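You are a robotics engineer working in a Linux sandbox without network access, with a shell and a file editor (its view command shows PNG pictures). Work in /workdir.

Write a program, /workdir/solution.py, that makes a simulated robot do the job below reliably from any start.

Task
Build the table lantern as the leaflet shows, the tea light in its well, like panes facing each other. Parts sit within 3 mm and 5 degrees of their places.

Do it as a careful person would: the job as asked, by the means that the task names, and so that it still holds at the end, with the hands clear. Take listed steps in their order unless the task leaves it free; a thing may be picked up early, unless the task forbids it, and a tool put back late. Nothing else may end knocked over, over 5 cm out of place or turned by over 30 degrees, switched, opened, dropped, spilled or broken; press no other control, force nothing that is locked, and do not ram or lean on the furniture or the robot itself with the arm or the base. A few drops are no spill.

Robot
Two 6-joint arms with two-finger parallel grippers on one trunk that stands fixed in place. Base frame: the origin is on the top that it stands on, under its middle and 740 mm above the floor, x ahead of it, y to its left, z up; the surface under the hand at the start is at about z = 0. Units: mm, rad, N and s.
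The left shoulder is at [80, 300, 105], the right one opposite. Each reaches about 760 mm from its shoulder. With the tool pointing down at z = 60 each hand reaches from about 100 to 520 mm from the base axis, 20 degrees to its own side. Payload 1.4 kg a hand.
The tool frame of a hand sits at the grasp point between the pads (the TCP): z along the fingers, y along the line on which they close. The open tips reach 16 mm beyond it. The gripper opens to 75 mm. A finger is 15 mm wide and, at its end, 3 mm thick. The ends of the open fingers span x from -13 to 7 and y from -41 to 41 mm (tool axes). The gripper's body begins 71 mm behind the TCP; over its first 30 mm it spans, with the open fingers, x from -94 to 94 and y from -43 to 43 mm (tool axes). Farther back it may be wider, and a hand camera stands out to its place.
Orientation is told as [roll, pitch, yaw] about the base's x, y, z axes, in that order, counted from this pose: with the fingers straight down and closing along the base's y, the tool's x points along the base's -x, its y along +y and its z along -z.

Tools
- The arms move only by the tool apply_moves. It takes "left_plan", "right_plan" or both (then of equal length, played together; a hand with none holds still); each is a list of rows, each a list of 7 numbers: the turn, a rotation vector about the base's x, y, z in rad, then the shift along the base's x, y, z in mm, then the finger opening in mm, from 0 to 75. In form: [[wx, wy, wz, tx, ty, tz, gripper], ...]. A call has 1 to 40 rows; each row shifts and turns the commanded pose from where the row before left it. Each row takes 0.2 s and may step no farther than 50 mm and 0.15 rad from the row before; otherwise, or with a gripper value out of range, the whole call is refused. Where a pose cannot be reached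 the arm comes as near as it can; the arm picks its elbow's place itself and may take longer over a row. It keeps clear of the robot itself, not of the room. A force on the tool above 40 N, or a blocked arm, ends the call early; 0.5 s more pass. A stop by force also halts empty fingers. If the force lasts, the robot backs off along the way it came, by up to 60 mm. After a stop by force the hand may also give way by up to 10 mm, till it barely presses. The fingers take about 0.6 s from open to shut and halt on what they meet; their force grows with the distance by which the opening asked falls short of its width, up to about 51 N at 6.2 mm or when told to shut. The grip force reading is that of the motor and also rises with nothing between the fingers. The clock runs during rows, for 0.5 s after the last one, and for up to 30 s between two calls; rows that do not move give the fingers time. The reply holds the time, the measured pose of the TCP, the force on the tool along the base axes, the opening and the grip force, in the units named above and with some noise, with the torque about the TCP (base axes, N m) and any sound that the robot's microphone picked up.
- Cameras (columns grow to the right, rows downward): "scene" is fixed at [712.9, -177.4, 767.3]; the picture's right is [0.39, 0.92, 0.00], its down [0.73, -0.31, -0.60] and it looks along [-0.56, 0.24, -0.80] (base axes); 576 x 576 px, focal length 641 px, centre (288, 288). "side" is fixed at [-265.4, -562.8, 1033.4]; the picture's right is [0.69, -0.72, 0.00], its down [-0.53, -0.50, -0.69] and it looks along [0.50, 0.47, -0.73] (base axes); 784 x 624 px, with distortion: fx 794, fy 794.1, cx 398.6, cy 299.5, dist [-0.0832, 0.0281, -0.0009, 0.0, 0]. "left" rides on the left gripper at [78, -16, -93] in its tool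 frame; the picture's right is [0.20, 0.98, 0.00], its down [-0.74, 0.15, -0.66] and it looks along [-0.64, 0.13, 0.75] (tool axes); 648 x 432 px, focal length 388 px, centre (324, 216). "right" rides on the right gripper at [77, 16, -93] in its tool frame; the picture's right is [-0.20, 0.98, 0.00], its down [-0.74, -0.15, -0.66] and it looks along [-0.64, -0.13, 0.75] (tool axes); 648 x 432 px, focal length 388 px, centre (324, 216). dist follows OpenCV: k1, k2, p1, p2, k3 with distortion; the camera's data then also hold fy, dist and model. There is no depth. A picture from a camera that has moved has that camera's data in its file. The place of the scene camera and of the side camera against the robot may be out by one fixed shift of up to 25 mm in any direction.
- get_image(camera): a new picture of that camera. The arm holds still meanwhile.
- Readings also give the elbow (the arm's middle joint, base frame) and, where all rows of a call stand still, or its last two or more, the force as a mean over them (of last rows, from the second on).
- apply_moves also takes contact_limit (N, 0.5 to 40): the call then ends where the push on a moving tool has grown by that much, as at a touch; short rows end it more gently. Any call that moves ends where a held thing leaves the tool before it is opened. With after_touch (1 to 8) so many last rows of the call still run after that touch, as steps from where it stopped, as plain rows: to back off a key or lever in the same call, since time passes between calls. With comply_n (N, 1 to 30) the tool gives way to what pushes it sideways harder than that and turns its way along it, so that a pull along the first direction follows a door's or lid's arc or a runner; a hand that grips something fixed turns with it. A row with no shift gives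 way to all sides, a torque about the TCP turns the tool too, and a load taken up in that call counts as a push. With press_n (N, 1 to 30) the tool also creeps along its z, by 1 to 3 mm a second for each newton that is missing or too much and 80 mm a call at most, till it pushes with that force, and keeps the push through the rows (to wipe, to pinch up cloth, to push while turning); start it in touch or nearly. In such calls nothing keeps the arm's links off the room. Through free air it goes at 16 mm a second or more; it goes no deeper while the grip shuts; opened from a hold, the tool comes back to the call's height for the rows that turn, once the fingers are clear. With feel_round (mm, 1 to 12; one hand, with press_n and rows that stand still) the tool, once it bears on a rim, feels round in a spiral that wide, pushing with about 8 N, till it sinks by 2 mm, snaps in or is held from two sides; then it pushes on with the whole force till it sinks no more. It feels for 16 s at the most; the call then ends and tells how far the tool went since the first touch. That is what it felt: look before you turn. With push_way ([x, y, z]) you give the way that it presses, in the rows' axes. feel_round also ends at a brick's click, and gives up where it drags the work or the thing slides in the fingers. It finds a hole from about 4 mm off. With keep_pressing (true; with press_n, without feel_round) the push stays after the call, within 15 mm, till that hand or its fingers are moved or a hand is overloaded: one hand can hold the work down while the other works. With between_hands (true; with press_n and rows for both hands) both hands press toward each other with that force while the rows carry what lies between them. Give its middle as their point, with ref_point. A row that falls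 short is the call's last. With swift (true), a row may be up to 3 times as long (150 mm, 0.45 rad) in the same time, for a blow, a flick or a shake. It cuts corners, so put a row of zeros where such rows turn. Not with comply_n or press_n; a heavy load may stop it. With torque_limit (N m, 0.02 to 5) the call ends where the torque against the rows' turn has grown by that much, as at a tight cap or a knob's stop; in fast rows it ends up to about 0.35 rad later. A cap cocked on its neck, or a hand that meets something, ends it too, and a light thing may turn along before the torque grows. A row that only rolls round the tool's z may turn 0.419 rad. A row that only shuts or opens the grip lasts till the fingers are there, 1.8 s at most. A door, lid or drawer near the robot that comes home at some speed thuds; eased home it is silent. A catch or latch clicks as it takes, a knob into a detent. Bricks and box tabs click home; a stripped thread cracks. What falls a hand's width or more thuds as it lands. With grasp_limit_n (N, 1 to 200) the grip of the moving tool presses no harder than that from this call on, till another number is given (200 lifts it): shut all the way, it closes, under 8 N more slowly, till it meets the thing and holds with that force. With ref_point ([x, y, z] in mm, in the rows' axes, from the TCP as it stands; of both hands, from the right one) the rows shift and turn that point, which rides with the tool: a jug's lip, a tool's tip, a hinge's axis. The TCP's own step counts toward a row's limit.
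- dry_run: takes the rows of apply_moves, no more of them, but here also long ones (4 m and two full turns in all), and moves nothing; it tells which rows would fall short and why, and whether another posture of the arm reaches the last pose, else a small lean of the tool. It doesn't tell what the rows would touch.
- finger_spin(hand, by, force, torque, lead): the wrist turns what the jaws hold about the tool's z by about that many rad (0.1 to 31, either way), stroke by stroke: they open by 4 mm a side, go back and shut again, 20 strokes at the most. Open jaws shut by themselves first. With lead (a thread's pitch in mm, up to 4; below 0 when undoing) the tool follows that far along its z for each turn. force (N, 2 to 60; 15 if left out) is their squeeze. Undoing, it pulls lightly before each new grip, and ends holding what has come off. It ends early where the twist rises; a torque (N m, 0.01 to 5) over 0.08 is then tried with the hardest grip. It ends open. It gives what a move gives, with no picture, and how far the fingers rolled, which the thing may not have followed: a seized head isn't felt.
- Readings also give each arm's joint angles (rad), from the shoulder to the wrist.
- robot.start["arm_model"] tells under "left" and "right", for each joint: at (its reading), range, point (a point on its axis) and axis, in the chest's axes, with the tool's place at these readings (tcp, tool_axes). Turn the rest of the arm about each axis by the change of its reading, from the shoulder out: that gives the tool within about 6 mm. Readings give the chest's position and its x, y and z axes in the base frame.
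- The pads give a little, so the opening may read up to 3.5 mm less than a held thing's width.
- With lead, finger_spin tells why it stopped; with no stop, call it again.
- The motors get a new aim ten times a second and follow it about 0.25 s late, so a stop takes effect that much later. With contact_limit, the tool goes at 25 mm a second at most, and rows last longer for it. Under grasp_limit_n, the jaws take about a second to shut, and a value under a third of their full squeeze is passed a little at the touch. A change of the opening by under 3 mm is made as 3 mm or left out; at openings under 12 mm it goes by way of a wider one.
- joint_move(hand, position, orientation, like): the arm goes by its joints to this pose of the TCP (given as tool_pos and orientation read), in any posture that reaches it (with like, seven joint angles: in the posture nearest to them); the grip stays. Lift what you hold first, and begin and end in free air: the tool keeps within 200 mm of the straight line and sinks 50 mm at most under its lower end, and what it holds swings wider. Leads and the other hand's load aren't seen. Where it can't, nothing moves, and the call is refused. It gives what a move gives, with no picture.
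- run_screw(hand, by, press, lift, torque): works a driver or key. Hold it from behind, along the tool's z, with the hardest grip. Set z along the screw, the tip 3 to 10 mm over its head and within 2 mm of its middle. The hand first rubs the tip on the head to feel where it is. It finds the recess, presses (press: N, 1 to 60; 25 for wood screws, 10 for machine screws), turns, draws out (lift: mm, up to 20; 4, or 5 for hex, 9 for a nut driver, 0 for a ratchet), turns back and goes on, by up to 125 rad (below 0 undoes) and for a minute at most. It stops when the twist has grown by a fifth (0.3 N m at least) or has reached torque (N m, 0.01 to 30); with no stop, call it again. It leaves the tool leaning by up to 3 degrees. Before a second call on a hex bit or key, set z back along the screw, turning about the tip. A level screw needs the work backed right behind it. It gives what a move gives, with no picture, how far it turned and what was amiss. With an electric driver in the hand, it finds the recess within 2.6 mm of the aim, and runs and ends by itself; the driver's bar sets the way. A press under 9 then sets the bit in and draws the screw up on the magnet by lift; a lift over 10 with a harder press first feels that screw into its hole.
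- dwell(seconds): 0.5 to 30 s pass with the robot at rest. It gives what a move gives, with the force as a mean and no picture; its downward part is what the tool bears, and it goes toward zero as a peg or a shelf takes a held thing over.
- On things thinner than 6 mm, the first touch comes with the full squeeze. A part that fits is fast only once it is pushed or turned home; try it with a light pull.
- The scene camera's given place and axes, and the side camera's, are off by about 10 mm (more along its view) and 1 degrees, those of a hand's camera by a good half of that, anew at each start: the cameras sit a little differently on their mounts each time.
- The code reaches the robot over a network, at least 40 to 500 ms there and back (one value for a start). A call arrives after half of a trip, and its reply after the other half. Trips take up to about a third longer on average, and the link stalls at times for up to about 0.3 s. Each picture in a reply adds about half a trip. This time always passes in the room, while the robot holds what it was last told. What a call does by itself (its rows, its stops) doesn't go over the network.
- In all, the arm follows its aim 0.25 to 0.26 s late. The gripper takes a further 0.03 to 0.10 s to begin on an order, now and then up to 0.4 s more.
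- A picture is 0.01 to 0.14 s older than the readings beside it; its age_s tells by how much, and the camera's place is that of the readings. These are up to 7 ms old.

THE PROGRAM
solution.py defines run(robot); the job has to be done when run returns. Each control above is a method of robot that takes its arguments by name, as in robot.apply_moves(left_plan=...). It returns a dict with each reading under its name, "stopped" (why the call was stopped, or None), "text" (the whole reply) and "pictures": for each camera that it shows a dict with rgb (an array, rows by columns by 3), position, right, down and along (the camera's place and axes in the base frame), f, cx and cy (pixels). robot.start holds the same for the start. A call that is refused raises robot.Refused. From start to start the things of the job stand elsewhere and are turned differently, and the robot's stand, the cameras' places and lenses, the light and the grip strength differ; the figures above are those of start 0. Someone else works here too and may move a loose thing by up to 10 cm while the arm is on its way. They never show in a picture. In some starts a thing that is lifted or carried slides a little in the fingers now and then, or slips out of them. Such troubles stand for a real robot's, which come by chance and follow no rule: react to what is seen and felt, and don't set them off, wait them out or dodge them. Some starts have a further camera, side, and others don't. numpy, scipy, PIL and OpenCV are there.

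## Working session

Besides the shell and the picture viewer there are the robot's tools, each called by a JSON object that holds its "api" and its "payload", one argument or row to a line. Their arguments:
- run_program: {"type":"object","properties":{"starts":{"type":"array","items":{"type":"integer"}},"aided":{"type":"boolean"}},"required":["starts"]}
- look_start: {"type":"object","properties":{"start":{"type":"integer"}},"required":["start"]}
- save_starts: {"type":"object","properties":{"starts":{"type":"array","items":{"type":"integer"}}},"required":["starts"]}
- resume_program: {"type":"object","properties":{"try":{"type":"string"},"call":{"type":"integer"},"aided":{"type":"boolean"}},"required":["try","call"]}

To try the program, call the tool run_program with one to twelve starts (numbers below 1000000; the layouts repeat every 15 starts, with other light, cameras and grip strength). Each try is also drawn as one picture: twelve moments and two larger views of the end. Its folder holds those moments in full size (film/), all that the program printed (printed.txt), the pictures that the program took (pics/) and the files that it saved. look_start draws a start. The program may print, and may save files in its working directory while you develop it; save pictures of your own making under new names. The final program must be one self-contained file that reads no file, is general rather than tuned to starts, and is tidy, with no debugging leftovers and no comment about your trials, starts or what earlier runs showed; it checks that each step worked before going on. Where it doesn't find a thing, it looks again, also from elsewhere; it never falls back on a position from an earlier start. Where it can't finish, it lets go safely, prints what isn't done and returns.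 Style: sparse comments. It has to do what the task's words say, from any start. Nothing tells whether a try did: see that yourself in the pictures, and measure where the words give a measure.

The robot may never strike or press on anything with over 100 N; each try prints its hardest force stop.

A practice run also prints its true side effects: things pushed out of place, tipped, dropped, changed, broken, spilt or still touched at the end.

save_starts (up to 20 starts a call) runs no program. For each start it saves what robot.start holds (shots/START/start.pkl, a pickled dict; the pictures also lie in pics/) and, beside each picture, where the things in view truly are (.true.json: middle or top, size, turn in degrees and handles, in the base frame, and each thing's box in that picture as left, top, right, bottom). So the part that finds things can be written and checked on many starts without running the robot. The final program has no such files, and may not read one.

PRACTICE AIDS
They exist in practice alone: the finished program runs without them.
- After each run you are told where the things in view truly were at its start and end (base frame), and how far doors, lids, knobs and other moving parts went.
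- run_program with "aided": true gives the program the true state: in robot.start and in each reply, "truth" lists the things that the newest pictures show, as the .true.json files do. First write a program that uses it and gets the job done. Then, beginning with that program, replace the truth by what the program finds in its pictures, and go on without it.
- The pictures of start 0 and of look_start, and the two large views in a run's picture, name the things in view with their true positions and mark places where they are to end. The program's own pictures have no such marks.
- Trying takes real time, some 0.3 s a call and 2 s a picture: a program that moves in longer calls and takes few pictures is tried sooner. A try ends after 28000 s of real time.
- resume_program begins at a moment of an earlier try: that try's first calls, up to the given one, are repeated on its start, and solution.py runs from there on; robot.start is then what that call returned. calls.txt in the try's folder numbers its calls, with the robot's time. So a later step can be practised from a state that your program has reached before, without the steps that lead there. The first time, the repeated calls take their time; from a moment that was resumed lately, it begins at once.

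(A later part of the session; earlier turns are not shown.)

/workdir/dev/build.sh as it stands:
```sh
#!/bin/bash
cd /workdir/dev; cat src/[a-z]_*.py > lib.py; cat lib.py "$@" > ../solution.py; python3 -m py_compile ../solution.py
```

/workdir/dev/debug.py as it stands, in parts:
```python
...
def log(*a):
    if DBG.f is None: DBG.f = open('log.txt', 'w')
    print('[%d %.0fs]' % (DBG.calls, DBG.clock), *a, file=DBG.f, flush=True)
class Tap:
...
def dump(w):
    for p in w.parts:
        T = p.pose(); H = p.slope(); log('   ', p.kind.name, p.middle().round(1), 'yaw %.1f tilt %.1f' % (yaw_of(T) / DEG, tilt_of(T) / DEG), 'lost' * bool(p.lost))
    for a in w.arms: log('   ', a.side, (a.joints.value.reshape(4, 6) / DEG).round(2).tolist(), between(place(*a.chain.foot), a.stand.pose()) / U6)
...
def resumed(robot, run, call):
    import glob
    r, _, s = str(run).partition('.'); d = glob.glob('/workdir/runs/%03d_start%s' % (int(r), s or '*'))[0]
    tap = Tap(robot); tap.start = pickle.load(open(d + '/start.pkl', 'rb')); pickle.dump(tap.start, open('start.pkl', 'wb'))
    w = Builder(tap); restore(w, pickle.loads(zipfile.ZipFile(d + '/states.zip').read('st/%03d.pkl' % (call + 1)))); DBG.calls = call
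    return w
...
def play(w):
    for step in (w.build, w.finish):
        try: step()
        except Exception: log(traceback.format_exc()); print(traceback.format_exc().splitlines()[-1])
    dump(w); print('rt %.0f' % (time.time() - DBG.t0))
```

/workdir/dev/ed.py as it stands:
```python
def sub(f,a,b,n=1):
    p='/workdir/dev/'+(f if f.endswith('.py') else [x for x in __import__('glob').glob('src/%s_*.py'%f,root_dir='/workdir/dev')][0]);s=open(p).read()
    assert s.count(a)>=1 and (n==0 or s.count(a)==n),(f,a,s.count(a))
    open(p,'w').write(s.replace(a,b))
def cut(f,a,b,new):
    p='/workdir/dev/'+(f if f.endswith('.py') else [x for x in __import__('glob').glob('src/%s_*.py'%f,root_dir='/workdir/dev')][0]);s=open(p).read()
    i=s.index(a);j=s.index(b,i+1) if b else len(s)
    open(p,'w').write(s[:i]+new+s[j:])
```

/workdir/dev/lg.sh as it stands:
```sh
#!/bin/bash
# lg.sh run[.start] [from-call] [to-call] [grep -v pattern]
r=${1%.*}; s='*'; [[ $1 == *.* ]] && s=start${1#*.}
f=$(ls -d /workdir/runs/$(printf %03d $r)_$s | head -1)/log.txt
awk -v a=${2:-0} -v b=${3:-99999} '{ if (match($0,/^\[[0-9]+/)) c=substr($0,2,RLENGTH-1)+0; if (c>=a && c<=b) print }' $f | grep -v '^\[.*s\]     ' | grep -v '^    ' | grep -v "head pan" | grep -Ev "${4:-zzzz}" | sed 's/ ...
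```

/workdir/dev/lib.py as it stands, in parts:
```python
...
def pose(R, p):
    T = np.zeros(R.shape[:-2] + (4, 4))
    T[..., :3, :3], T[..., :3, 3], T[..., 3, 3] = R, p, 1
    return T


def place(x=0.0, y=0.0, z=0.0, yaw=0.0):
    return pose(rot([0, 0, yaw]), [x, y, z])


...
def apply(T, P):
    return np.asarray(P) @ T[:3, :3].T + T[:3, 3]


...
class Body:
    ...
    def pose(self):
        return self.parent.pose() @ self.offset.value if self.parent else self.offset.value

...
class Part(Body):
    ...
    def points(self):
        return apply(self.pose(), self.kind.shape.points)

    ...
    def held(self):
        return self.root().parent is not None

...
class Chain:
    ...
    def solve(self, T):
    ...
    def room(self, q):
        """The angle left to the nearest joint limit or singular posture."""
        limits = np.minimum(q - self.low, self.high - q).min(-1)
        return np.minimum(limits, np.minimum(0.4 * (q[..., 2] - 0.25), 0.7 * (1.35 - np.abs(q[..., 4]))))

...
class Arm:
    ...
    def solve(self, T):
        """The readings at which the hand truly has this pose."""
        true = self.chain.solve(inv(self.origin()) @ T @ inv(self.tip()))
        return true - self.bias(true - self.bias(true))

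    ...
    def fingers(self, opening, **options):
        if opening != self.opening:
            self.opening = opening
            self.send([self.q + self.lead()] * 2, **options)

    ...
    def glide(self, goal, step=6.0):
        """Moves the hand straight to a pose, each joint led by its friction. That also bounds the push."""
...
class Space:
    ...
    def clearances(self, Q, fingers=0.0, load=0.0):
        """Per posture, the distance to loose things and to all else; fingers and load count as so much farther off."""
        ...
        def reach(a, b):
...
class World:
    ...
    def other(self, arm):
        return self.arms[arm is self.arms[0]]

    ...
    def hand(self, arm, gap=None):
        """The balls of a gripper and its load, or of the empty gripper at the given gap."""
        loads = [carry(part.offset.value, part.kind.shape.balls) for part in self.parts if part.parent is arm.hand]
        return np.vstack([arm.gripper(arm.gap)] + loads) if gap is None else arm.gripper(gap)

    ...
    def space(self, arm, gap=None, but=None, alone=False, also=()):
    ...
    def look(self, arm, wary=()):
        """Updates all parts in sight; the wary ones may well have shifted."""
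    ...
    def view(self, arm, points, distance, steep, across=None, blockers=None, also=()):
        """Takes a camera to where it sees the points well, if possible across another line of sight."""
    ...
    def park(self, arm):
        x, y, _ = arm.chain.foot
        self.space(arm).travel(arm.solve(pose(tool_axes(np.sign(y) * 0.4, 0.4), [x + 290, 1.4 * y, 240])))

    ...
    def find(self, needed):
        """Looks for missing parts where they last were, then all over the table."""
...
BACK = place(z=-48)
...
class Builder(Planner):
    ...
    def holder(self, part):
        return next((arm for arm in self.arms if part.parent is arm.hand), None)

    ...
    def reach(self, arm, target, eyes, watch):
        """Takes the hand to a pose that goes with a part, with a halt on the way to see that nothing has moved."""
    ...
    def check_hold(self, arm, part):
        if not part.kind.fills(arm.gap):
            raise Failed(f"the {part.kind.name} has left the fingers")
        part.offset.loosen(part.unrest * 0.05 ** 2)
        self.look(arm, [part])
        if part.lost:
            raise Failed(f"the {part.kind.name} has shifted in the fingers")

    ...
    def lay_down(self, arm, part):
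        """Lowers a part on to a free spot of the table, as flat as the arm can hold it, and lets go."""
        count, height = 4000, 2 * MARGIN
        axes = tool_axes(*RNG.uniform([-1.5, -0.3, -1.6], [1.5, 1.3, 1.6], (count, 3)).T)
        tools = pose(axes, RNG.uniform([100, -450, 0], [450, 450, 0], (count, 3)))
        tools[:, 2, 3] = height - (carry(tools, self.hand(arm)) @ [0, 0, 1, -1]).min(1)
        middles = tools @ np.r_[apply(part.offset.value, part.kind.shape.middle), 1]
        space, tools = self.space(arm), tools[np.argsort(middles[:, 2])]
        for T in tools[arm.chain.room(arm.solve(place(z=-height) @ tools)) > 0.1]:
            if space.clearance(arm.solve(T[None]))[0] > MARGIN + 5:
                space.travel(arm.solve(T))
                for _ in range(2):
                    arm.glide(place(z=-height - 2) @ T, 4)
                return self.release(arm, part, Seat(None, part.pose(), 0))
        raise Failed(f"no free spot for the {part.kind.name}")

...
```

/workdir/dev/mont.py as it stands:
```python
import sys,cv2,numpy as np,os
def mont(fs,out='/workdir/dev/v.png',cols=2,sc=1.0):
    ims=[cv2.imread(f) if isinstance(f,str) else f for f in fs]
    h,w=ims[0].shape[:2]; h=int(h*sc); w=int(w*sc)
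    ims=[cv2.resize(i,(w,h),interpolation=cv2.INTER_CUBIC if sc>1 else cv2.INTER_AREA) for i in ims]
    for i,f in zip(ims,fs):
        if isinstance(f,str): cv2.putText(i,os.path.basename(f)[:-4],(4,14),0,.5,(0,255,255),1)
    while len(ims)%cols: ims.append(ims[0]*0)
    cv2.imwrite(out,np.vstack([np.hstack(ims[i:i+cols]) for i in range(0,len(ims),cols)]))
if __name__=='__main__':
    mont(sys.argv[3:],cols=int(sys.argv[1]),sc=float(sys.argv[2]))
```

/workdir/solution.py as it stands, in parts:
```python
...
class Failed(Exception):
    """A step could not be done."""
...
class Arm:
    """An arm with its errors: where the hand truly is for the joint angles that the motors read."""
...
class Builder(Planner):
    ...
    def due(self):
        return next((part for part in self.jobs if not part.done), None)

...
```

```bash
cd /workdir/dev && cat > p7.py <<'EOF'
def corner(sx, top, face, flip, width=50, roll=0):
    c = np.array([sx*46, 0, 108*top]); inward = np.array([-sx, 0, 1-2*top])/2**.5; z = np.array([0, face, 0.]); x = inward*flip
    R = np.c_[x, np.cross(z, x), z]
    return pose(R, c+inward*width/2+z*1.5-R@[6 if flip > 0 else -5, 0, 16])
def run(robot):
    w = resumed(robot, '41.99', 248); p = [p for p in w.parts if p.held()][0]; arm = w.holder(p)
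    try:
        w.check_hold(arm, p)
        w.lay_down(arm, p); p.lost = True
        w.find([p]); log('PANE', apply(p.pose(), [[x, 0, z] for x in (-46, 46) for z in (0, 108)]).round().tolist())
        for force in (15, 50):
            C = []
            for a in itertools.product((-1, 1), (0, 1), (-1, 1), (-1, 1)):
                T = p.pose() @ corner(*a)
                for arm in w.arms:
                    q = arm.solve(T); c = w.space(arm, 66, but=p, alone=True).clearances(q[None])[0, 0]
                    if T[2, 2] < 0: C.append((min(arm.chain.room(q), c / 60), arm, corner(*a)))
            m, arm, grip = max(C, key=lambda c: c[0]); log('BEST', m, arm.side)
            w.park(w.other(arm)); arm.fingers(64)
            w.reach(arm, lambda: p.pose() @ grip @ BACK, [arm], [p])
            arm.glide(p.pose() @ grip @ place(z=-14)); w.look(arm, [p])
            w.view(w.other(arm), p.points(), 260, 30); w.look(w.other(arm), [p])
            for z in (-4, 0, 2, 2): arm.glide(p.pose() @ grip @ place(z=z), 3)
            w.look(arm, [p])
            arm.fingers(0.0, grasp_limit_n=force); w.look(arm, [p]); w.look(w.other(arm), [p])
            arm.glide(arm.hand.pose() @ place(z=-30), 4); w.look(arm); w.look(w.other(arm))
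            if arm.gap > 10:
                arm.glide(arm.hand.pose() @ place(z=-80), 4); w.look(arm); w.look(w.other(arm)); break
            w.find([p])
    except Exception: log(traceback.format_exc())
EOF
./build.sh debug.py p7.py
```

```text
(no output)
```

{"api": "resume_program", "payload": {
  "try": "041_start99",
  "call": 248
}}

```text
start 99: the program ran to its end; ended at 341 s after 6 calls; force stops 0; side effects: lantern pane is still touched; picture: runs/042_start99/film.png
truly, at the start (base frame, mm): lantern base middle [345.0, 1.0, 10.0], turned -84.0 degrees; grooved post middle [413.0, 200.0, 77.0], turned -59.0 degrees; grooved post middle [446.0, 145.0, 77.0], turned -59.0 degrees; grooved post middle [501.0, 178.0, 77.0], turned -59.0 degrees; grooved post middle [468.0, 233.0, 77.0], turned -59.0 degrees; star pane middle [445.0, -142.0, 64.0], turned 7.0 degrees; heart pane middle [450.0, -187.0, 64.0], turned 7.0 degrees; star pane middle [456.0, -232.0, 64.0], turned 7.0 degrees; heart pane middle [462.0, -280.0, 64.0], turned 7.0 degrees; battery tea light middle [296.0, -112.0, 19.0], turned -75.0 degrees; top frame middle [287.0, 163.0, 8.0], turned -90.0 degrees; lantern roof middle [148.0, -137.0, 28.0], turned -124.0 degrees; pane holder middle [453.0, -209.0, 12.0], turned -83.0 degrees; post holder middle [457.0, 189.0, 11.0], turned -59.0 degrees; leaflet middle [660.0, -17.0, 133.0], turned -91.0 degrees
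truly, at the end (base frame, mm): lantern base middle [345.0, 1.0, 10.0], turned -84.0 degrees; grooved post middle [402.0, -46.0, 75.0], turned -84.0 degrees; grooved post middle [392.0, 57.0, 75.0], turned -84.0 degrees; grooved post middle [288.0, 47.0, 75.0], turned -84.0 degrees; grooved post middle [299.0, -57.0, 75.0], turned -85.0 degrees; star pane middle [445.0, -142.0, 64.0], turned 7.0 degrees; heart pane middle [450.0, -187.0, 64.0], turned 7.0 degrees; star pane middle [354.0, -335.0, 15.0], turned 27.0 degrees; heart pane middle [462.0, -280.0, 64.0], turned 7.0 degrees; battery tea light middle [346.0, 1.0, 34.0], turned -42.0 degrees; top frame middle [287.0, 163.0, 8.0], turned -90.0 degrees; lantern roof middle [148.0, -137.0, 28.0], turned -124.0 degrees; pane holder middle [453.0, -209.0, 12.0], turned -83.0 degrees; post holder middle [457.0, 189.0, 11.0], turned -59.0 degrees; leaflet middle [660.0, -17.0, 133.0], turned -91.0 degrees
```

```bash
cd /workdir/dev && rm -rf ../runs/042_*/pics; W=170 N=20 ./lg.sh 42.99; python3 mont.py 1 1 $(ls ../runs/042_start99/film/*.png | tail -1)
```

```text
[249 0s] look right star p 0.79/22; heart 0.75/39; heart 0.72/17; star p 0.61/7 
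[249 0s] hold: pad [26.7 0 89.8] up in tool [-47.7 -0 ]
[250 335s] travel right [391 -363 74] q [-0.63 0.71 1.3 1.69 -1.14 -0.64] lead [3 10 0 8 -11 -5] rt 11.7 dt 334.9
[251 338s] glide right z 33.2 err [0.5 -0.5 0.7] [-0.6 -0.9 -0 ] lead [4 22 -5 12 -9 -1] F [-1.0, 0.7, 1.4] gap 2.4
[252 339s] glide right z 29.9 err [-1.9 1.2 -2.6] [0.5 0.6 0.1] lead [2 11 -8 4 -3 10] F [-3.6, 2.8, 1.4] gap 2.4
[254 341s] fingers right 26 -> 26.2 0.5 moved [0.2 0.1 -0 ]
[254 341s] FAILED in glide the right arm can't reach that far
[254 341s] Traceback (most recent call last):
 File "solution.py", line 1994, in run
 File "solution.py", line 1771, in lay_down
 File "solution.py", line 1715, in release
 File "solution.py", line 1900, in f
 File "solution.py", line 1016, in glide
<run_path>.Failed: the right arm can't reach that far
```

View /workdir/dev/v.png

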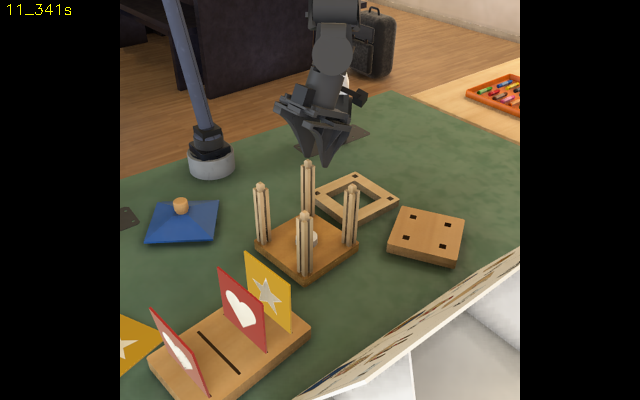

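```bash
cd /workdir/dev && cat > /tmp/e.py <<'EOF'
from ed import *
sub('k', '''        for T in tools[arm.chain.room(arm.solve(place(z=-height) @ tools)) > 0.1]:
''', '''        lowered = place(z=-height) @ tools
        for T in tools[arm.chain.room(arm.solve(np.array([lowered, lowered @ BACK]))).min(0) > 0.1]:
''')
EOF
PYTHONPATH=. python3 /tmp/e.py; ./build.sh debug.py p7.py
```

```text
(no output)
```

{"api": "resume_program", "payload": {
  "try": "041_start99",
  "call": 248
}}

```text
start 99: the program ran to its end; ended at 411 s after 51 calls; force stops 0; side effects: none; picture: runs/043_start99/film.png
truly, at the start (base frame, mm): lantern base middle [345.0, 1.0, 10.0], turned -84.0 degrees; grooved post middle [413.0, 200.0, 77.0], turned -59.0 degrees; grooved post middle [446.0, 145.0, 77.0], turned -59.0 degrees; grooved post middle [501.0, 178.0, 77.0], turned -59.0 degrees; grooved post middle [468.0, 233.0, 77.0], turned -59.0 degrees; star pane middle [445.0, -142.0, 64.0], turned 7.0 degrees; heart pane middle [450.0, -187.0, 64.0], turned 7.0 degrees; star pane middle [456.0, -232.0, 64.0], turned 7.0 degrees; heart pane middle [462.0, -280.0, 64.0], turned 7.0 degrees; battery tea light middle [296.0, -112.0, 19.0], turned -75.0 degrees; top frame middle [287.0, 163.0, 8.0], turned -90.0 degrees; lantern roof middle [148.0, -137.0, 28.0], turned -124.0 degrees; pane holder middle [453.0, -209.0, 12.0], turned -83.0 degrees; post holder middle [457.0, 189.0, 11.0], turned -59.0 degrees; leaflet middle [660.0, -17.0, 133.0], turned -91.0 degrees
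truly, at the end (base frame, mm): lantern base middle [345.0, 1.0, 10.0], turned -84.0 degrees; grooved post middle [402.0, -46.0, 75.0], turned -84.0 degrees; grooved post middle [392.0, 57.0, 75.0], turned -84.0 degrees; grooved post middle [288.0, 47.0, 75.0], turned -84.0 degrees; grooved post middle [299.0, -57.0, 75.0], turned -85.0 degrees; star pane middle [445.0, -142.0, 64.0], turned 7.0 degrees; heart pane middle [450.0, -187.0, 64.0], turned 7.0 degrees; star pane middle [171.0, -428.0, 2.0], turned -32.0 degrees; heart pane middle [462.0, -280.0, 64.0], turned 7.0 degrees; battery tea light middle [346.0, 1.0, 34.0], turned -42.0 degrees; top frame middle [287.0, 163.0, 8.0], turned -90.0 degrees; lantern roof middle [148.0, -137.0, 28.0], turned -124.0 degrees; pane holder middle [453.0, -209.0, 12.0], turned -83.0 degrees
```

```bash
cd /workdir/dev && rm -rf ../runs/043_*/pics; W=125 N=48 ./lg.sh 43.99 256 999 'travel' | sed 's/lead \[[^]]*\]//'
```

```text
[258 353s] fingers right 75.0 -> 74.8 0.0 moved [0.3 0.3 0.4]
[259 353s] look right star p 0.95/60 
[259 353s] PANE [[242.0, -481.0, 1.0], [296.0, -387.0, 1.0], [162.0, -435.0, 2.0], [216.0, -341.0, 2.0]]
[259 353s] BEST 0.679898676344843 right
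[260 355s] fingers right 64 -> 63.9 0.1 moved [0.1 -0.3 -0.1]
[262 360s] look right pane h 0.97/18; star p 0.92/69 
[264 363s] look right pane h 0.93/16; star p 0.91/60 
[265 365s] glide right z 32.2 err [0.8 0.1 2.4] [0.1 -0.3 0.4]  F [-0.4, 0.6, 2.1] gap 63.9
[266 365s] look right star p 0.89/77 
[268 371s] look left star p 0.94/50 
[269 373s] glide right z 18.5 err [0.4 -0.8 -1.2] [0 0.2 0.1]  F [-1.3, -0.1, 1.5] gap 63.9
[270 374s] glide right z 16.0 err [0 0.5 0.3] [-0.1 0.2 0.2]  F [0.9, -1.4, 1.5] gap 63.9
[271 374s] glide right z 15.6 err [0.2 0.9 1.9] [-0.1 -0 0.2]  F [3.3, -0.9, 5.2] gap 63.6
[272 375s] glide right z 15.6 err [-0.1 0.4 1.9] [-0.1 0.1 0.2]  F [1.1, -0.2, 5.3] gap 63.6
[273 375s] look right star p 0.91/87 
[274 381s] fingers right 0.0 -> 0.0 2.2 moved [0 0.3 -0.5]
[275 381s] look right pane h 0.97/14; !star p 0.00/81 LOST: star pane
[276 381s] look left star p 0.95/54 
[277 384s] glide right z 46.0 err [-1.4 0.3 -0.3] [0 0.3 -0 ]  F [0.6, 0.6, -1.0] gap 0.0
[278 384s] look right pane h 0.95/17; star p 0.98/23 
[279 384s] look left star p 0.94/54 
[279 384s] BEST 0.6991608038169419 right
[281 392s] fingers right 64 -> 63.9 0.1 moved [-0.8 -0.2 1.2]
[282 392s] look right pane h 0.91/9; star p 0.98/23 
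[284 393s] look right pane h 0.89/14; star p 0.91/53 
[285 396s] glide right z 30.4 err [-2.3 -0.9 0.3] [0.2 -0 -0.1]  F [0.5, 1.3, 1.6] gap 63.9
[286 396s] look right star p 0.87/84 
[288 402s] look left roof 0.98/7; star p 0.94/43 
[289 403s] glide right z 19.2 err [-0.1 -1.7 -0.8] [0 -0 0.1]  F [0.1, -0.7, 1.4] gap 63.9
[290 404s] glide right z 16.6 err [1.1 0.3 0.5] [0 -0 0.1]  F [0.1, -1.2, 2.1] gap 63.9
[291 405s] glide right z 16.3 err [1.1 0.6 2.2] [0 -0.1 0.2]  F [3.2, -0.2, 4.5] gap 63.9
[292 406s] glide right z 16.1 err [1 0.3 2.1] [0 -0.1 0.1]  F [3.3, -1.0, 5.4] gap 63.9
[293 406s] look right star p 0.91/86 
[294 408s] fingers right 0.0 -> 0.0 36.3 moved [-1 0.7 -0.2]
[295 408s] look right pane h 0.98/10; !star p 0.00/80 LOST: star pane
[296 408s] look left roof 0.98/7; star p 0.95/46 
[297 411s] glide right z 45.6 err [-0.9 0.2 -1.1] [0.1 0.4 -0.1]  F [0.2, 0.4, -0.7] gap 0.0
[298 411s] look right pane h 0.96/17; star p 0.93/32 
[299 411s] look left roof 0.98/7; star p 0.94/46 
```

```bash
cd /workdir/dev && cat > p8.py <<'EOF'
def run(robot):
    pickle.dump(robot.start, open('start.pkl', 'wb'))
    w = Builder(Tap(robot)); rng = np.random.default_rng(int(abs(sum(robot.start['left_force'] + robot.start['right_tool_pos'])) * 1000))
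    nth, row, fired = rng.integers(4), rng.integers(4, 8), []
    send = Arm.send
    def drop(arm, aims, **o):
        p = w.due()
        if not fired and p in w.panes and p.parent is arm.hand and sum(q.done for q in w.panes) == nth and len(aims) > 11:
            fired.append(1); ap = w.arms[0].robot.apply_moves
            class R:
                Refused = robot.Refused
                def apply_moves(s, **k):
                    rows = k[arm.side + '_plan']
                    for r in rows[row:]: r[6] = 14.
                    return ap(**k)
            tap, arm.robot = arm.robot, R()
            try: send(arm, aims[:row + 3])
            finally: arm.robot = tap
            send(arm, aims[row + 2:row + 3].repeat(2, 0)); log('DROPPED', nth, row)
            raise Failed('dropped')
        send(arm, aims, **o)
    Arm.send = drop
    fill = w.fill
    def f(part, *a):
        fill(part, *a)
        if fired: raise KeyboardInterrupt
    w.fill = f
    global print
    pr, said = print, set()
    def print(s):
        if s not in said: said.add(s); pr(s)
    try: play(w)
    except KeyboardInterrupt: print('recovered')
EOF
sed -i 's/    global print/    global print; import builtins/; s/pr, said = print, set()/pr, said = builtins.print, set()/' p8.py; ./build.sh debug.py p8.py; python3 -c "import ast;ast.parse(open('/workdir/solution.py').read())"
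```

```text
(no output)
```

{"api": "run_program", "payload": {
  "starts": [78,79,84,85,87,88,89,94,97,99],
  "aided": true
}}

```text
start 78: the program crashed; ended at 2 s after 1 calls; force stops 0; side effects: none; picture: runs/044_start78/film.png
truly, at the start (base frame, mm): lantern base middle [329.0, 26.0, 10.0], turned -87.0 degrees; grooved post middle [356.0, 239.0, 77.0], turned -82.0 degrees; grooved post middle [365.0, 175.0, 77.0], turned -82.0 degrees; grooved post middle [428.0, 184.0, 77.0], turned -82.0 degrees; grooved post middle [419.0, 248.0, 77.0], turned -82.0 degrees; star pane middle [391.0, -113.0, 64.0], turned -1.0 degrees; heart pane middle [390.0, -158.0, 64.0], turned -1.0 degrees; star pane middle [389.0, -203.0, 64.0], turned -1.0 degrees; heart pane middle [388.0, -248.0, 64.0], turned -1.0 degrees; battery tea light middle [161.0, 7.0, 19.0], turned -81.0 degrees; top frame middle [158.0, 144.0, 8.0], turned -99.0 degrees; lantern roof middle [103.0, -115.0, 28.0], turned -98.0 degrees; pane holder middle [390.0, -180.0, 12.0], turned -91.0 degrees; post holder middle [392.0, 212.0, 11.0], turned -82.0 degrees; leaflet middle [610.0, 102.0, 133.0], turned -92.0 degrees
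truly, at the end (base frame, mm): lantern base middle [329.0, 26.0, 10.0], turned -87.0 degrees; grooved post middle [356.0, 239.0, 77.0], turned -82.0 degrees; grooved post middle [365.0, 175.0, 77.0], turned -82.0 degrees; grooved post middle [428.0, 184.0, 77.0], turned -82.0 degrees; grooved post middle [419.0, 248.0, 77.0], turned -82.0 degrees; star pane middle [391.0, -113.0, 64.0], turned -1.0 degrees; heart pane middle [390.0, -158.0, 64.0], turned -1.0 degrees; star pane middle [389.0, -203.0, 64.0], turned -1.0 degrees; heart pane middle [388.0, -248.0, 64.0], turned -1.0 degrees; battery tea light middle [161.0, 7.0, 19.0], turned -81.0 degrees; top frame middle [158.0, 144.0, 8.0], turned -99.0 degrees; lantern roof middle [103.0, -115.0, 28.0], turned -98.0 degrees; pane holder middle [390.0, -180.0, 12.0], turned -91.0 degrees; post holder middle [392.0, 212.0, 11.0], turned -82.0 degrees; leaflet middle [610.0, 102.0, 133.0], turned -92.0 degrees
Traceback (most recent call last):
  File "solution.py", line 1984, in play
    try: step()
         ~~~~^^
  File "solution.py", line 1836, in build
    self.survey()
    ~~~~~~~~~~~^^
  File "solution.py", line 1427, in survey
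    self.rise(arm)
    ~~~~~~~~~^^^^^
  File "solution.py", line 1414, in rise
    self.space(arm).travel(Q[np.minimum(arm.chain.room(Q), 0.05).argmax()])
    ~~~~~~~~~~~~~~~~~~~~~~^^^^^^^^^^^^^^^^^^^^^^^^^^^^^^^^^^^^^^^^^^^^^^^^^
  File "solution.py", line 1905, in f
    if after: after(self, r, c, *a, **k)
              ~~~~~^^^^^^^^^^^^^^^^^^^^^
  File "solution.py", line 1931, in <lambda>
    wrap(Space, 'travel', lambda s, r, c, goal, *a: log('travel', s.arm.side, s.arm.hand.pose()[:3, 3].round(), 'q', goal, 'lead', (s.arm.lead() * 1000).round(), 'rt %.1f dt %.1f' % (time.time() - c[0], DBG.clock - c[1])), _trav0)
                                                    ~~~^^^^^^^^^^^^^^^^^^^^^^^^^^^^^^^^^^^^^^^^^^^^^^^^^^^^^^^^^^^^^^^^^^^^^^^^^^^^^^^^^^^^^^^^^^^^^^^^^^^^^^^^^^^^^^^^^^^^^^^^^^^^^^^^^^^^^^^^^^^^^^^^^^^^^^^^^^^^^^^^^^^^^^
  File "solution.py", line 1883, in log
    print('[%d %.0fs]' % (DBG.calls, DBG.clock), *a, file=DBG.f, flush=True)
    ~~~~~^^^^^^^^^^^^^^^^^^^^^^^^^^^^^^^^^^^^^^^^^^^^^^^^^^^^^^^^^^^^^^^^^^^
TypeError: print() got an unexpected keyword argument 'file'

During handling of the above exception, another exception occurred:

Traceback (most recent call last):
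  File "solution.py", line 2018, in run
    try: play(w)
         ~~~~^^^
  File "solution.py", line 1985, in play
    except Exception: log(traceback.format_exc()); print(traceback.format_exc().splitlines()[-1])
                      ~~~^^^^^^^^^^^^^^^^^^^^^^^^
  File "solution.py", line 1883, in log
    print('[%d %.0fs]' % (DBG.calls, DBG.clock), *a, file=DBG.f, flush=True)
    ~~~~~^^^^^^^^^^^^^^^^^^^^^^^^^^^^^^^^^^^^^^^^^^^^^^^^^^^^^^^^^^^^^^^^^^^
TypeError: print() got an unexpected keyword argument 'file'

start 79: the program crashed; ended at 2 s after 1 calls; force stops 0; side effects: none; picture: runs/044_start79/film.png
truly, at the start (base frame, mm): lantern base middle [380.0, -17.0, 10.0], turned -88.0 degrees; grooved post middle [415.0, 210.0, 77.0], turned -84.0 degrees; grooved post middle [421.0, 146.0, 77.0], turned -84.0 degrees; grooved post middle [485.0, 152.0, 77.0], turned -84.0 degrees; grooved post middle [478.0, 216.0, 77.0], turned -84.0 degrees; star pane middle [456.0, -130.0, 64.0], turned -2.0 degrees; heart pane middle [455.0, -175.0, 64.0], turned -2.0 degrees; star pane middle [453.0, -220.0, 64.0], turned -2.0 degrees; heart pane middle [452.0, -265.0, 64.0], turned -2.0 degrees; battery tea light middle [267.0, -127.0, 19.0], turned -99.0 degrees; top frame middle [273.0, 209.0, 8.0], turned -91.0 degrees; lantern roof middle [145.0, -134.0, 28.0], turned -125.0 degrees; pane holder middle [454.0, -198.0, 12.0], turned -92.0 degrees; post holder middle [450.0, 181.0, 11.0], turned -84.0 degrees; leaflet middle [640.0, 115.0, 133.0], turned -91.0 degrees
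truly, at the end (base frame, mm): lantern base middle [380.0, -17.0, 10.0], turned -88.0 degrees; grooved post middle [415.0, 210.0, 77.0], turned -84.0 degrees; grooved post middle [421.0, 146.0, 77.0], turned -84.0 degrees; grooved post middle [485.0, 152.0, 77.0], turned -84.0 degrees; grooved post middle [478.0, 216.0, 77.0], turned -84.0 degrees; star pane middle [456.0, -130.0, 64.0], turned -2.0 degrees; heart pane middle [455.0, -175.0, 64.0], turned -2.0 degrees; star pane middle [453.0, -220.0, 64.0], turned -2.0 degrees; heart pane middle [452.0, -265.0, 64.0], turned -2.0 degrees; battery tea light middle [267.0, -127.0, 19.0], turned -99.0 degrees; top frame middle [273.0, 209.0, 8.0], turned -91.0 degrees; lantern roof middle [145.0, -134.0, 28.0], turned -125.0 degrees; pane holder middle [454.0, -198.0, 12.0], turned -92.0 degrees; post holder middle [450.0, 181.0, 11.0], turned -84.0 degrees; leaflet middle [640.0, 115.0, 133.0], turned -91.0 degrees
Traceback (most recent call last):
  File "solution.py", line 1984, in play
    try: step()
         ~~~~^^
  File "solution.py", line 1836, in build
    self.survey()
    ~~~~~~~~~~~^^
  File "solution.py", line 1427, in survey
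    self.rise(arm)
    ~~~~~~~~~^^^^^
  File "solution.py", line 1414, in rise
    self.space(arm).travel(Q[np.minimum(arm.chain.room(Q), 0.05).argmax()])
    ~~~~~~~~~~~~~~~~~~~~~~^^^^^^^^^^^^^^^^^^^^^^^^^^^^^^^^^^^^^^^^^^^^^^^^^
  File "solution.py", line 1905, in f
    if after: after(self, r, c, *a, **k)
              ~~~~~^^^^^^^^^^^^^^^^^^^^^
  File "solution.py", line 1931, in <lambda>
    wrap(Space, 'travel', lambda s, r, c, goal, *a: log('travel', s.arm.side, s.arm.hand.pose()[:3, 3].round(), 'q', goal, 'lead', (s.arm.lead() * 1000).round(), 'rt %.1f dt %.1f' % (time.time() - c[0], DBG.clock - c[1])), _trav0)
                                                    ~~~^^^^^^^^^^^^^^^^^^^^^^^^^^^^^^^^^^^^^^^^^^^^^^^^^^^^^^^^^^^^^^^^^^^^^^^^^^^^^^^^^^^^^^^^^^^^^^^^^^^^^^^^^^^^^^^^^^^^^^^^^^^^^^^^^^^^^^^^^^^^^^^^^^^^^^^^^^^^^^^^^^^^^^
  File "solution.py", line 1883, in log
    print('[%d %.0fs]' % (DBG.calls, DBG.clock), *a, file=DBG.f, flush=True)
    ~~~~~^^^^^^^^^^^^^^^^^^^^^^^^^^^^^^^^^^^^^^^^^^^^^^^^^^^^^^^^^^^^^^^^^^^
TypeError: print() got an unexpected keyword argument 'file'

During handling of the above exception, another exception occurred:

Traceback (most recent call last):
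  File "solution.py", line 2018, in run
    try: play(w)
         ~~~~^^^
  File "solution.py", line 1985, in play
    except Exception: log(traceback.format_exc()); print(traceback.format_exc().splitlines()[-1])
                      ~~~^^^^^^^^^^^^^^^^^^^^^^^^
  File "solution.py", line 1883, in log
    print('[%d %.0fs]' % (DBG.calls, DBG.clock), *a, file=DBG.f, flush=True)
    ~~~~~^^^^^^^^^^^^^^^^^^^^^^^^^^^^^^^^^^^^^^^^^^^^^^^^^^^^^^^^^^^^^^^^^^^
TypeError: print() got an unexpected keyword argument 'file'

start 84: the program crashed; ended at 2 s after 1 calls; force stops 0; side effects: none; picture: runs/044_start84/film.png
truly, at the start (base frame, mm): lantern base middle [345.0, 1.0, 10.0], turned -84.0 degrees; grooved post middle [413.0, 200.0, 77.0], turned -59.0 degrees; grooved post middle [446.0, 145.0, 77.0], turned -59.0 degrees; grooved post middle [501.0, 178.0, 77.0], turned -59.0 degrees; grooved post middle [468.0, 233.0, 77.0], turned -59.0 degrees; star pane middle [445.0, -142.0, 64.0], turned 7.0 degrees; heart pane middle [450.0, -187.0, 64.0], turned 7.0 degrees; star pane middle [456.0, -232.0, 64.0], turned 7.0 degrees; heart pane middle [462.0, -280.0, 64.0], turned 7.0 degrees; battery tea light middle [296.0, -112.0, 19.0], turned -75.0 degrees; top frame middle [287.0, 163.0, 8.0], turned -90.0 degrees; lantern roof middle [148.0, -137.0, 28.0], turned -124.0 degrees; pane holder middle [453.0, -209.0, 12.0], turned -83.0 degrees; post holder middle [457.0, 189.0, 11.0], turned -59.0 degrees; leaflet middle [660.0, -17.0, 133.0], turned -91.0 degrees
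truly, at the end (base frame, mm): lantern base middle [345.0, 1.0, 10.0], turned -84.0 degrees; grooved post middle [413.0, 200.0, 77.0], turned -59.0 degrees; grooved post middle [446.0, 145.0, 77.0], turned -59.0 degrees; grooved post middle [501.0, 178.0, 77.0], turned -59.0 degrees; grooved post middle [468.0, 233.0, 77.0], turned -59.0 degrees; star pane middle [445.0, -142.0, 64.0], turned 7.0 degrees; heart pane middle [450.0, -187.0, 64.0], turned 7.0 degrees; star pane middle [456.0, -232.0, 64.0], turned 7.0 degrees; heart pane middle [462.0, -280.0, 64.0], turned 7.0 degrees; battery tea light middle [296.0, -112.0, 19.0], turned -75.0 degrees; top frame middle [287.0, 163.0, 8.0], turned -90.0 degrees; lantern roof middle [148.0, -137.0, 28.0], turned -124.0 degrees; pane holder middle [453.0, -209.0, 12.0], turned -83.0 degrees; post holder middle [457.0, 189.0, 11.0], turned -59.0 degrees; leaflet middle [660.0, -17.0, 133.0], turned -91.0 degrees
Traceback (most recent call last):
  File "solution.py", line 1984, in play
    try: step()
         ~~~~^^
  File "solution.py", line 1836, in build
    self.survey()
    ~~~~~~~~~~~^^
  File "solution.py", line 1427, in survey
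    self.rise(arm)
    ~~~~~~~~~^^^^^
  File "solution.py", line 1414, in rise
    self.space(arm).travel(Q[np.minimum(arm.chain.room(Q), 0.05).argmax()])
    ~~~~~~~~~~~~~~~~~~~~~~^^^^^^^^^^^^^^^^^^^^^^^^^^^^^^^^^^^^^^^^^^^^^^^^^
  File "solution.py", line 1905, in f
    if after: after(self, r, c, *a, **k)
              ~~~~~^^^^^^^^^^^^^^^^^^^^^
  File "solution.py", line 1931, in <lambda>
    wrap(Space, 'travel', lambda s, r, c, goal, *a: log('travel', s.arm.side, s.arm.hand.pose()[:3, 3].round(), 'q', goal, 'lead', (s.arm.lead() * 1000).round(), 'rt %.1f dt %.1f' % (time.time() - c[0], DBG.clock - c[1])), _trav0)
                                                    ~~~^^^^^^^^^^^^^^^^^^^^^^^^^^^^^^^^^^^^^^^^^^^^^^^^^^^^^^^^^^^^^^^^^^^^^^^^^^^^^^^^^^^^^^^^^^^^^^^^^^^^^^^^^^^^^^^^^^^^^^^^^^^^^^^^^^^^^^^^^^^^^^^^^^^^^^^^^^^^^^^^^^^^^^
  File "solution.py", line 1883, in log
    print('[%d %.0fs]' % (DBG.calls, DBG.clock), *a, file=DBG.f, flush=True)
    ~~~~~^^^^^^^^^^^^^^^^^^^^^^^^^^^^^^^^^^^^^^^^^^^^^^^^^^^^^^^^^^^^^^^^^^^
TypeError: print() got an unexpected keyword argument 'file'

During handling of the above exception, another exception occurred:

Traceback (most recent call last):
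  File "solution.py", line 2018, in run
    try: play(w)
         ~~~~^^^
  File "solution.py", line 1985, in play
    except Exception: log(traceback.format_exc()); print(traceback.format_exc().splitlines()[-1])
                      ~~~^^^^^^^^^^^^^^^^^^^^^^^^
  File "solution.py", line 1883, in log
    print('[%d %.0fs]' % (DBG.calls, DBG.clock), *a, file=DBG.f, flush=True)
    ~~~~~^^^^^^^^^^^^^^^^^^^^^^^^^^^^^^^^^^^^^^^^^^^^^^^^^^^^^^^^^^^^^^^^^^^
TypeError: print() got an unexpected keyword argument 'file'

start 85: the program crashed; ended at 2 s after 1 calls; force stops 0; side effects: none; picture: runs/044_start85/film.png
truly, at the start (base frame, mm): lantern base middle [338.0, 5.0, 10.0], turned -93.0 degrees; grooved post middle [339.0, 240.0, 77.0], turned -79.0 degrees; grooved post middle [350.0, 177.0, 77.0], turned -79.0 degrees; grooved post middle [413.0, 189.0, 77.0], turned -79.0 degrees; grooved post middle [402.0, 252.0, 77.0], turned -79.0 degrees; star pane middle [394.0, -117.0, 64.0], turned 7.0 degrees; heart pane middle [399.0, -161.0, 64.0], turned 7.0 degrees; star pane middle [404.0, -206.0, 64.0], turned 7.0 degrees; heart pane middle [410.0, -251.0, 64.0], turned 7.0 degrees; battery tea light middle [170.0, -52.0, 19.0], turned -99.0 degrees; top frame middle [149.0, 126.0, 8.0], turned -70.0 degrees; lantern roof middle [226.0, -232.0, 28.0], turned -128.0 degrees; post holder middle [376.0, 215.0, 11.0], turned -79.0 degrees; pane holder middle [402.0, -184.0, 12.0], turned -83.0 degrees; leaflet middle [607.0, -16.0, 133.0], turned -90.0 degrees
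truly, at the end (base frame, mm): lantern base middle [338.0, 5.0, 10.0], turned -93.0 degrees; grooved post middle [339.0, 240.0, 77.0], turned -79.0 degrees; grooved post middle [350.0, 177.0, 77.0], turned -79.0 degrees; grooved post middle [413.0, 189.0, 77.0], turned -79.0 degrees; grooved post middle [402.0, 252.0, 77.0], turned -79.0 degrees; star pane middle [394.0, -117.0, 64.0], turned 7.0 degrees; heart pane middle [399.0, -161.0, 64.0], turned 7.0 degrees; star pane middle [404.0, -206.0, 64.0], turned 7.0 degrees; heart pane middle [410.0, -251.0, 64.0], turned 7.0 degrees; battery tea light middle [170.0, -52.0, 19.0], turned -99.0 degrees; top frame middle [149.0, 126.0, 8.0], turned -70.0 degrees; lantern roof middle [226.0, -232.0, 28.0], turned -128.0 degrees; pane holder middle [402.0, -184.0, 12.0], turned -83.0 degrees; post holder middle [376.0, 215.0, 11.0], turned -79.0 degrees; leaflet middle [607.0, -16.0, 133.0], turned -90.0 degrees
Traceback (most recent call last):
  File "solution.py", line 1984, in play
    try: step()
         ~~~~^^
  File "solution.py", line 1836, in build
    self.survey()
    ~~~~~~~~~~~^^
  File "solution.py", line 1427, in survey
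    self.rise(arm)
    ~~~~~~~~~^^^^^
  File "solution.py", line 1414, in rise
    self.space(arm).travel(Q[np.minimum(arm.chain.room(Q), 0.05).argmax()])
    ~~~~~~~~~~~~~~~~~~~~~~^^^^^^^^^^^^^^^^^^^^^^^^^^^^^^^^^^^^^^^^^^^^^^^^^
  File "solution.py", line 1905, in f
    if after: after(self, r, c, *a, **k)
              ~~~~~^^^^^^^^^^^^^^^^^^^^^
  File "solution.py", line 1931, in <lambda>
    wrap(Space, 'travel', lambda s, r, c, goal, *a: log('travel', s.arm.side, s.arm.hand.pose()[:3, 3].round(), 'q', goal, 'lead', (s.arm.lead() * 1000).round(), 'rt %.1f dt %.1f' % (time.time() - c[0], DBG.clock - c[1])), _trav0)
                                                    ~~~^^^^^^^^^^^^^^^^^^^^^^^^^^^^^^^^^^^^^^^^^^^^^^^^^^^^^^^^^^^^^^^^^^^^^^^^^^^^^^^^^^^^^^^^^^^^^^^^^^^^^^^^^^^^^^^^^^^^^^^^^^^^^^^^^^^^^^^^^^^^^^^^^^^^^^^^^^^^^^^^^^^^^^
  File "solution.py", line 1883, in log
    print('[%d %.0fs]' % (DBG.calls, DBG.clock), *a, file=DBG.f, flush=True)
    ~~~~~^^^^^^^^^^^^^^^^^^^^^^^^^^^^^^^^^^^^^^^^^^^^^^^^^^^^^^^^^^^^^^^^^^^
TypeError: print() got an unexpected keyword argument 'file'

During handling of the above exception, another exception occurred:

Traceback (most recent call last):
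  File "solution.py", line 2018, in run
    try: play(w)
         ~~~~^^^
  File "solution.py", line 1985, in play
    except Exception: log(traceback.format_exc()); print(traceback.format_exc().splitlines()[-1])
                      ~~~^^^^^^^^^^^^^^^^^^^^^^^^
  File "solution.py", line 1883, in log
    print('[%d %.0fs]' % (DBG.calls, DBG.clock), *a, file=DBG.f, flush=True)
    ~~~~~^^^^^^^^^^^^^^^^^^^^^^^^^^^^^^^^^^^^^^^^^^^^^^^^^^^^^^^^^^^^^^^^^^^
TypeError: print() got an unexpected keyword argument 'file'

start 87: the program crashed; ended at 2 s after 1 calls; force stops 0; side effects: none; picture: runs/044_start87/film.png
truly, at the start (base frame, mm): lantern base middle [338.0, 6.0, 10.0], turned -94.0 degrees; grooved post middle [341.0, 211.0, 77.0], turned -54.0 degrees; grooved post middle [378.0, 159.0, 77.0], turned -54.0 degrees; grooved post middle [430.0, 196.0, 77.0], turned -54.0 degrees; grooved post middle [392.0, 248.0, 77.0], turned -54.0 degrees; star pane middle [376.0, -114.0, 64.0], turned 4.0 degrees; heart pane middle [379.0, -159.0, 64.0], turned 4.0 degrees; star pane middle [382.0, -204.0, 64.0], turned 4.0 degrees; heart pane middle [385.0, -249.0, 64.0], turned 4.0 degrees; battery tea light middle [163.0, 11.0, 19.0], turned -89.0 degrees; top frame middle [198.0, 220.0, 8.0], turned -100.0 degrees; lantern roof middle [202.0, -155.0, 28.0], turned -107.0 degrees; pane holder middle [381.0, -182.0, 12.0], turned -86.0 degrees; post holder middle [385.0, 204.0, 11.0], turned -54.0 degrees; leaflet middle [594.0, 48.0, 133.0], turned -92.0 degrees
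truly, at the end (base frame, mm): lantern base middle [338.0, 6.0, 10.0], turned -94.0 degrees; grooved post middle [341.0, 211.0, 77.0], turned -54.0 degrees; grooved post middle [378.0, 159.0, 77.0], turned -54.0 degrees; grooved post middle [430.0, 196.0, 77.0], turned -54.0 degrees; grooved post middle [392.0, 248.0, 77.0], turned -54.0 degrees; star pane middle [376.0, -114.0, 64.0], turned 4.0 degrees; heart pane middle [379.0, -159.0, 64.0], turned 4.0 degrees; star pane middle [382.0, -204.0, 64.0], turned 4.0 degrees; heart pane middle [385.0, -249.0, 64.0], turned 4.0 degrees; battery tea light middle [163.0, 11.0, 19.0], turned -89.0 degrees; top frame middle [198.0, 220.0, 8.0], turned -100.0 degrees; lantern roof middle [202.0, -155.0, 28.0], turned -107.0 degrees; pane holder middle [381.0, -182.0, 12.0], turned -86.0 degrees; post holder middle [385.0, 204.0, 11.0], turned -54.0 degrees; leaflet middle [594.0, 48.0, 133.0], turned -92.0 degrees
Traceback (most recent call last):
  File "solution.py", line 1984, in play
    try: step()
         ~~~~^^
  File "solution.py", line 1836, in build
    self.survey()
    ~~~~~~~~~~~^^
  File "solution.py", line 1427, in survey
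    self.rise(arm)
    ~~~~~~~~~^^^^^
  File "solution.py", line 1414, in rise
    self.space(arm).travel(Q[np.minimum(arm.chain.room(Q), 0.05).argmax()])
    ~~~~~~~~~~~~~~~~~~~~~~^^^^^^^^^^^^^^^^^^^^^^^^^^^^^^^^^^^^^^^^^^^^^^^^^
  File "solution.py", line 1905, in f
    if after: after(self, r, c, *a, **k)
              ~~~~~^^^^^^^^^^^^^^^^^^^^^
  File "solution.py", line 1931, in <lambda>
    wrap(Space, 'travel', lambda s, r, c, goal, *a: log('travel', s.arm.side, s.arm.hand.pose()[:3, 3].round(), 'q', goal, 'lead', (s.arm.lead() * 1000).round(), 'rt %.1f dt %.1f' % (time.time() - c[0], DBG.clock - c[1])), _trav0)
                                                    ~~~^^^^^^^^^^^^^^^^^^^^^^^^^^^^^^^^^^^^^^^^^^^^^^^^^^^^^^^^^^^^^^^^^^^^^^^^^^^^^^^^^^^^^^^^^^^^^^^^^^^^^^^^^^^^^^^^^^^^^^^^^^^^^^^^^^^^^^^^^^^^^^^^^^^^^^^^^^^^^^^^^^^^^^
  File "solution.py", line 1883, in log
    print('[%d %.0fs]' % (DBG.calls, DBG.clock), *a, file=DBG.f, flush=True)
    ~~~~~^^^^^^^^^^^^^^^^^^^^^^^^^^^^^^^^^^^^^^^^^^^^^^^^^^^^^^^^^^^^^^^^^^^
TypeError: print() got an unexpected keyword argument 'file'

During handling of the above exception, another exception occurred:

Traceback (most recent call last):
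  File "solution.py", line 2018, in run
    try: play(w)
         ~~~~^^^
  File "solution.py", line 1985, in play
    except Exception: log(traceback.format_exc()); print(traceback.format_exc().splitlines()[-1])
                      ~~~^^^^^^^^^^^^^^^^^^^^^^^^
  File "solution.py", line 1883, in log
    print('[%d %.0fs]' % (DBG.calls, DBG.clock), *a, file=DBG.f, flush=True)
    ~~~~~^^^^^^^^^^^^^^^^^^^^^^^^^^^^^^^^^^^^^^^^^^^^^^^^^^^^^^^^^^^^^^^^^^^
TypeError: print() got an unexpected keyword argument 'file'

start 88: the program crashed; ended at 2 s after 1 calls; force stops 0; side effects: none; picture: runs/044_start88/film.png
truly, at the start (base frame, mm): lantern base middle [327.0, 38.0, 10.0], turned -85.0 degrees; grooved post middle [360.0, 227.0, 77.0], turned -87.0 degrees; grooved post middle [363.0, 163.0, 77.0], turned -87.0 degrees; grooved post middle [427.0, 166.0, 77.0], turned -87.0 degrees; grooved post middle [424.0, 230.0, 77.0], turned -87.0 degrees; star pane middle [393.0, -106.0, 64.0], turned -9.0 degrees; heart pane middle [386.0, -150.0, 64.0], turned -9.0 degrees; star pane middle [379.0, -195.0, 64.0], turned -9.0 degrees; heart pane middle [372.0, -239.0, 64.0], turned -9.0 degrees; battery tea light middle [168.0, 39.0, 19.0], turned -94.0 degrees; top frame middle [232.0, 208.0, 8.0], turned -94.0 degrees; lantern roof middle [173.0, -148.0, 28.0], turned -116.0 degrees; post holder middle [393.0, 197.0, 11.0], turned -87.0 degrees; pane holder middle [382.0, -173.0, 12.0], turned -99.0 degrees; leaflet middle [587.0, 51.0, 133.0], turned -89.0 degrees
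truly, at the end (base frame, mm): lantern base middle [327.0, 38.0, 10.0], turned -85.0 degrees; grooved post middle [360.0, 227.0, 77.0], turned -87.0 degrees; grooved post middle [363.0, 163.0, 77.0], turned -87.0 degrees; grooved post middle [427.0, 166.0, 77.0], turned -87.0 degrees; grooved post middle [424.0, 230.0, 77.0], turned -87.0 degrees; star pane middle [393.0, -106.0, 64.0], turned -9.0 degrees; heart pane middle [386.0, -150.0, 64.0], turned -9.0 degrees; star pane middle [379.0, -195.0, 64.0], turned -9.0 degrees; heart pane middle [372.0, -239.0, 64.0], turned -9.0 degrees; battery tea light middle [168.0, 39.0, 19.0], turned -94.0 degrees; top frame middle [232.0, 208.0, 8.0], turned -94.0 degrees; lantern roof middle [173.0, -148.0, 28.0], turned -116.0 degrees; pane holder middle [382.0, -173.0, 12.0], turned -99.0 degrees; post holder middle [393.0, 197.0, 11.0], turned -87.0 degrees; leaflet middle [587.0, 51.0, 133.0], turned -89.0 degrees
Traceback (most recent call last):
  File "solution.py", line 1984, in play
    try: step()
         ~~~~^^
  File "solution.py", line 1836, in build
    self.survey()
    ~~~~~~~~~~~^^
  File "solution.py", line 1427, in survey
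    self.rise(arm)
    ~~~~~~~~~^^^^^
  File "solution.py", line 1414, in rise
    self.space(arm).travel(Q[np.minimum(arm.chain.room(Q), 0.05).argmax()])
    ~~~~~~~~~~~~~~~~~~~~~~^^^^^^^^^^^^^^^^^^^^^^^^^^^^^^^^^^^^^^^^^^^^^^^^^
  File "solution.py", line 1905, in f
    if after: after(self, r, c, *a, **k)
              ~~~~~^^^^^^^^^^^^^^^^^^^^^
  File "solution.py", line 1931, in <lambda>
    wrap(Space, 'travel', lambda s, r, c, goal, *a: log('travel', s.arm.side, s.arm.hand.pose()[:3, 3].round(), 'q', goal, 'lead', (s.arm.lead() * 1000).round(), 'rt %.1f dt %.1f' % (time.time() - c[0], DBG.clock - c[1])), _trav0)
                                                    ~~~^^^^^^^^^^^^^^^^^^^^^^^^^^^^^^^^^^^^^^^^^^^^^^^^^^^^^^^^^^^^^^^^^^^^^^^^^^^^^^^^^^^^^^^^^^^^^^^^^^^^^^^^^^^^^^^^^^^^^^^^^^^^^^^^^^^^^^^^^^^^^^^^^^^^^^^^^^^^^^^^^^^^^^
  File "solution.py", line 1883, in log
    print('[%d %.0fs]' % (DBG.calls, DBG.clock), *a, file=DBG.f, flush=True)
    ~~~~~^^^^^^^^^^^^^^^^^^^^^^^^^^^^^^^^^^^^^^^^^^^^^^^^^^^^^^^^^^^^^^^^^^^
TypeError: print() got an unexpected keyword argument 'file'

During handling of the above exception, another exception occurred:

Traceback (most recent call last):
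  File "solution.py", line 2018, in run
    try: play(w)
         ~~~~^^^
  File "solution.py", line 1985, in play
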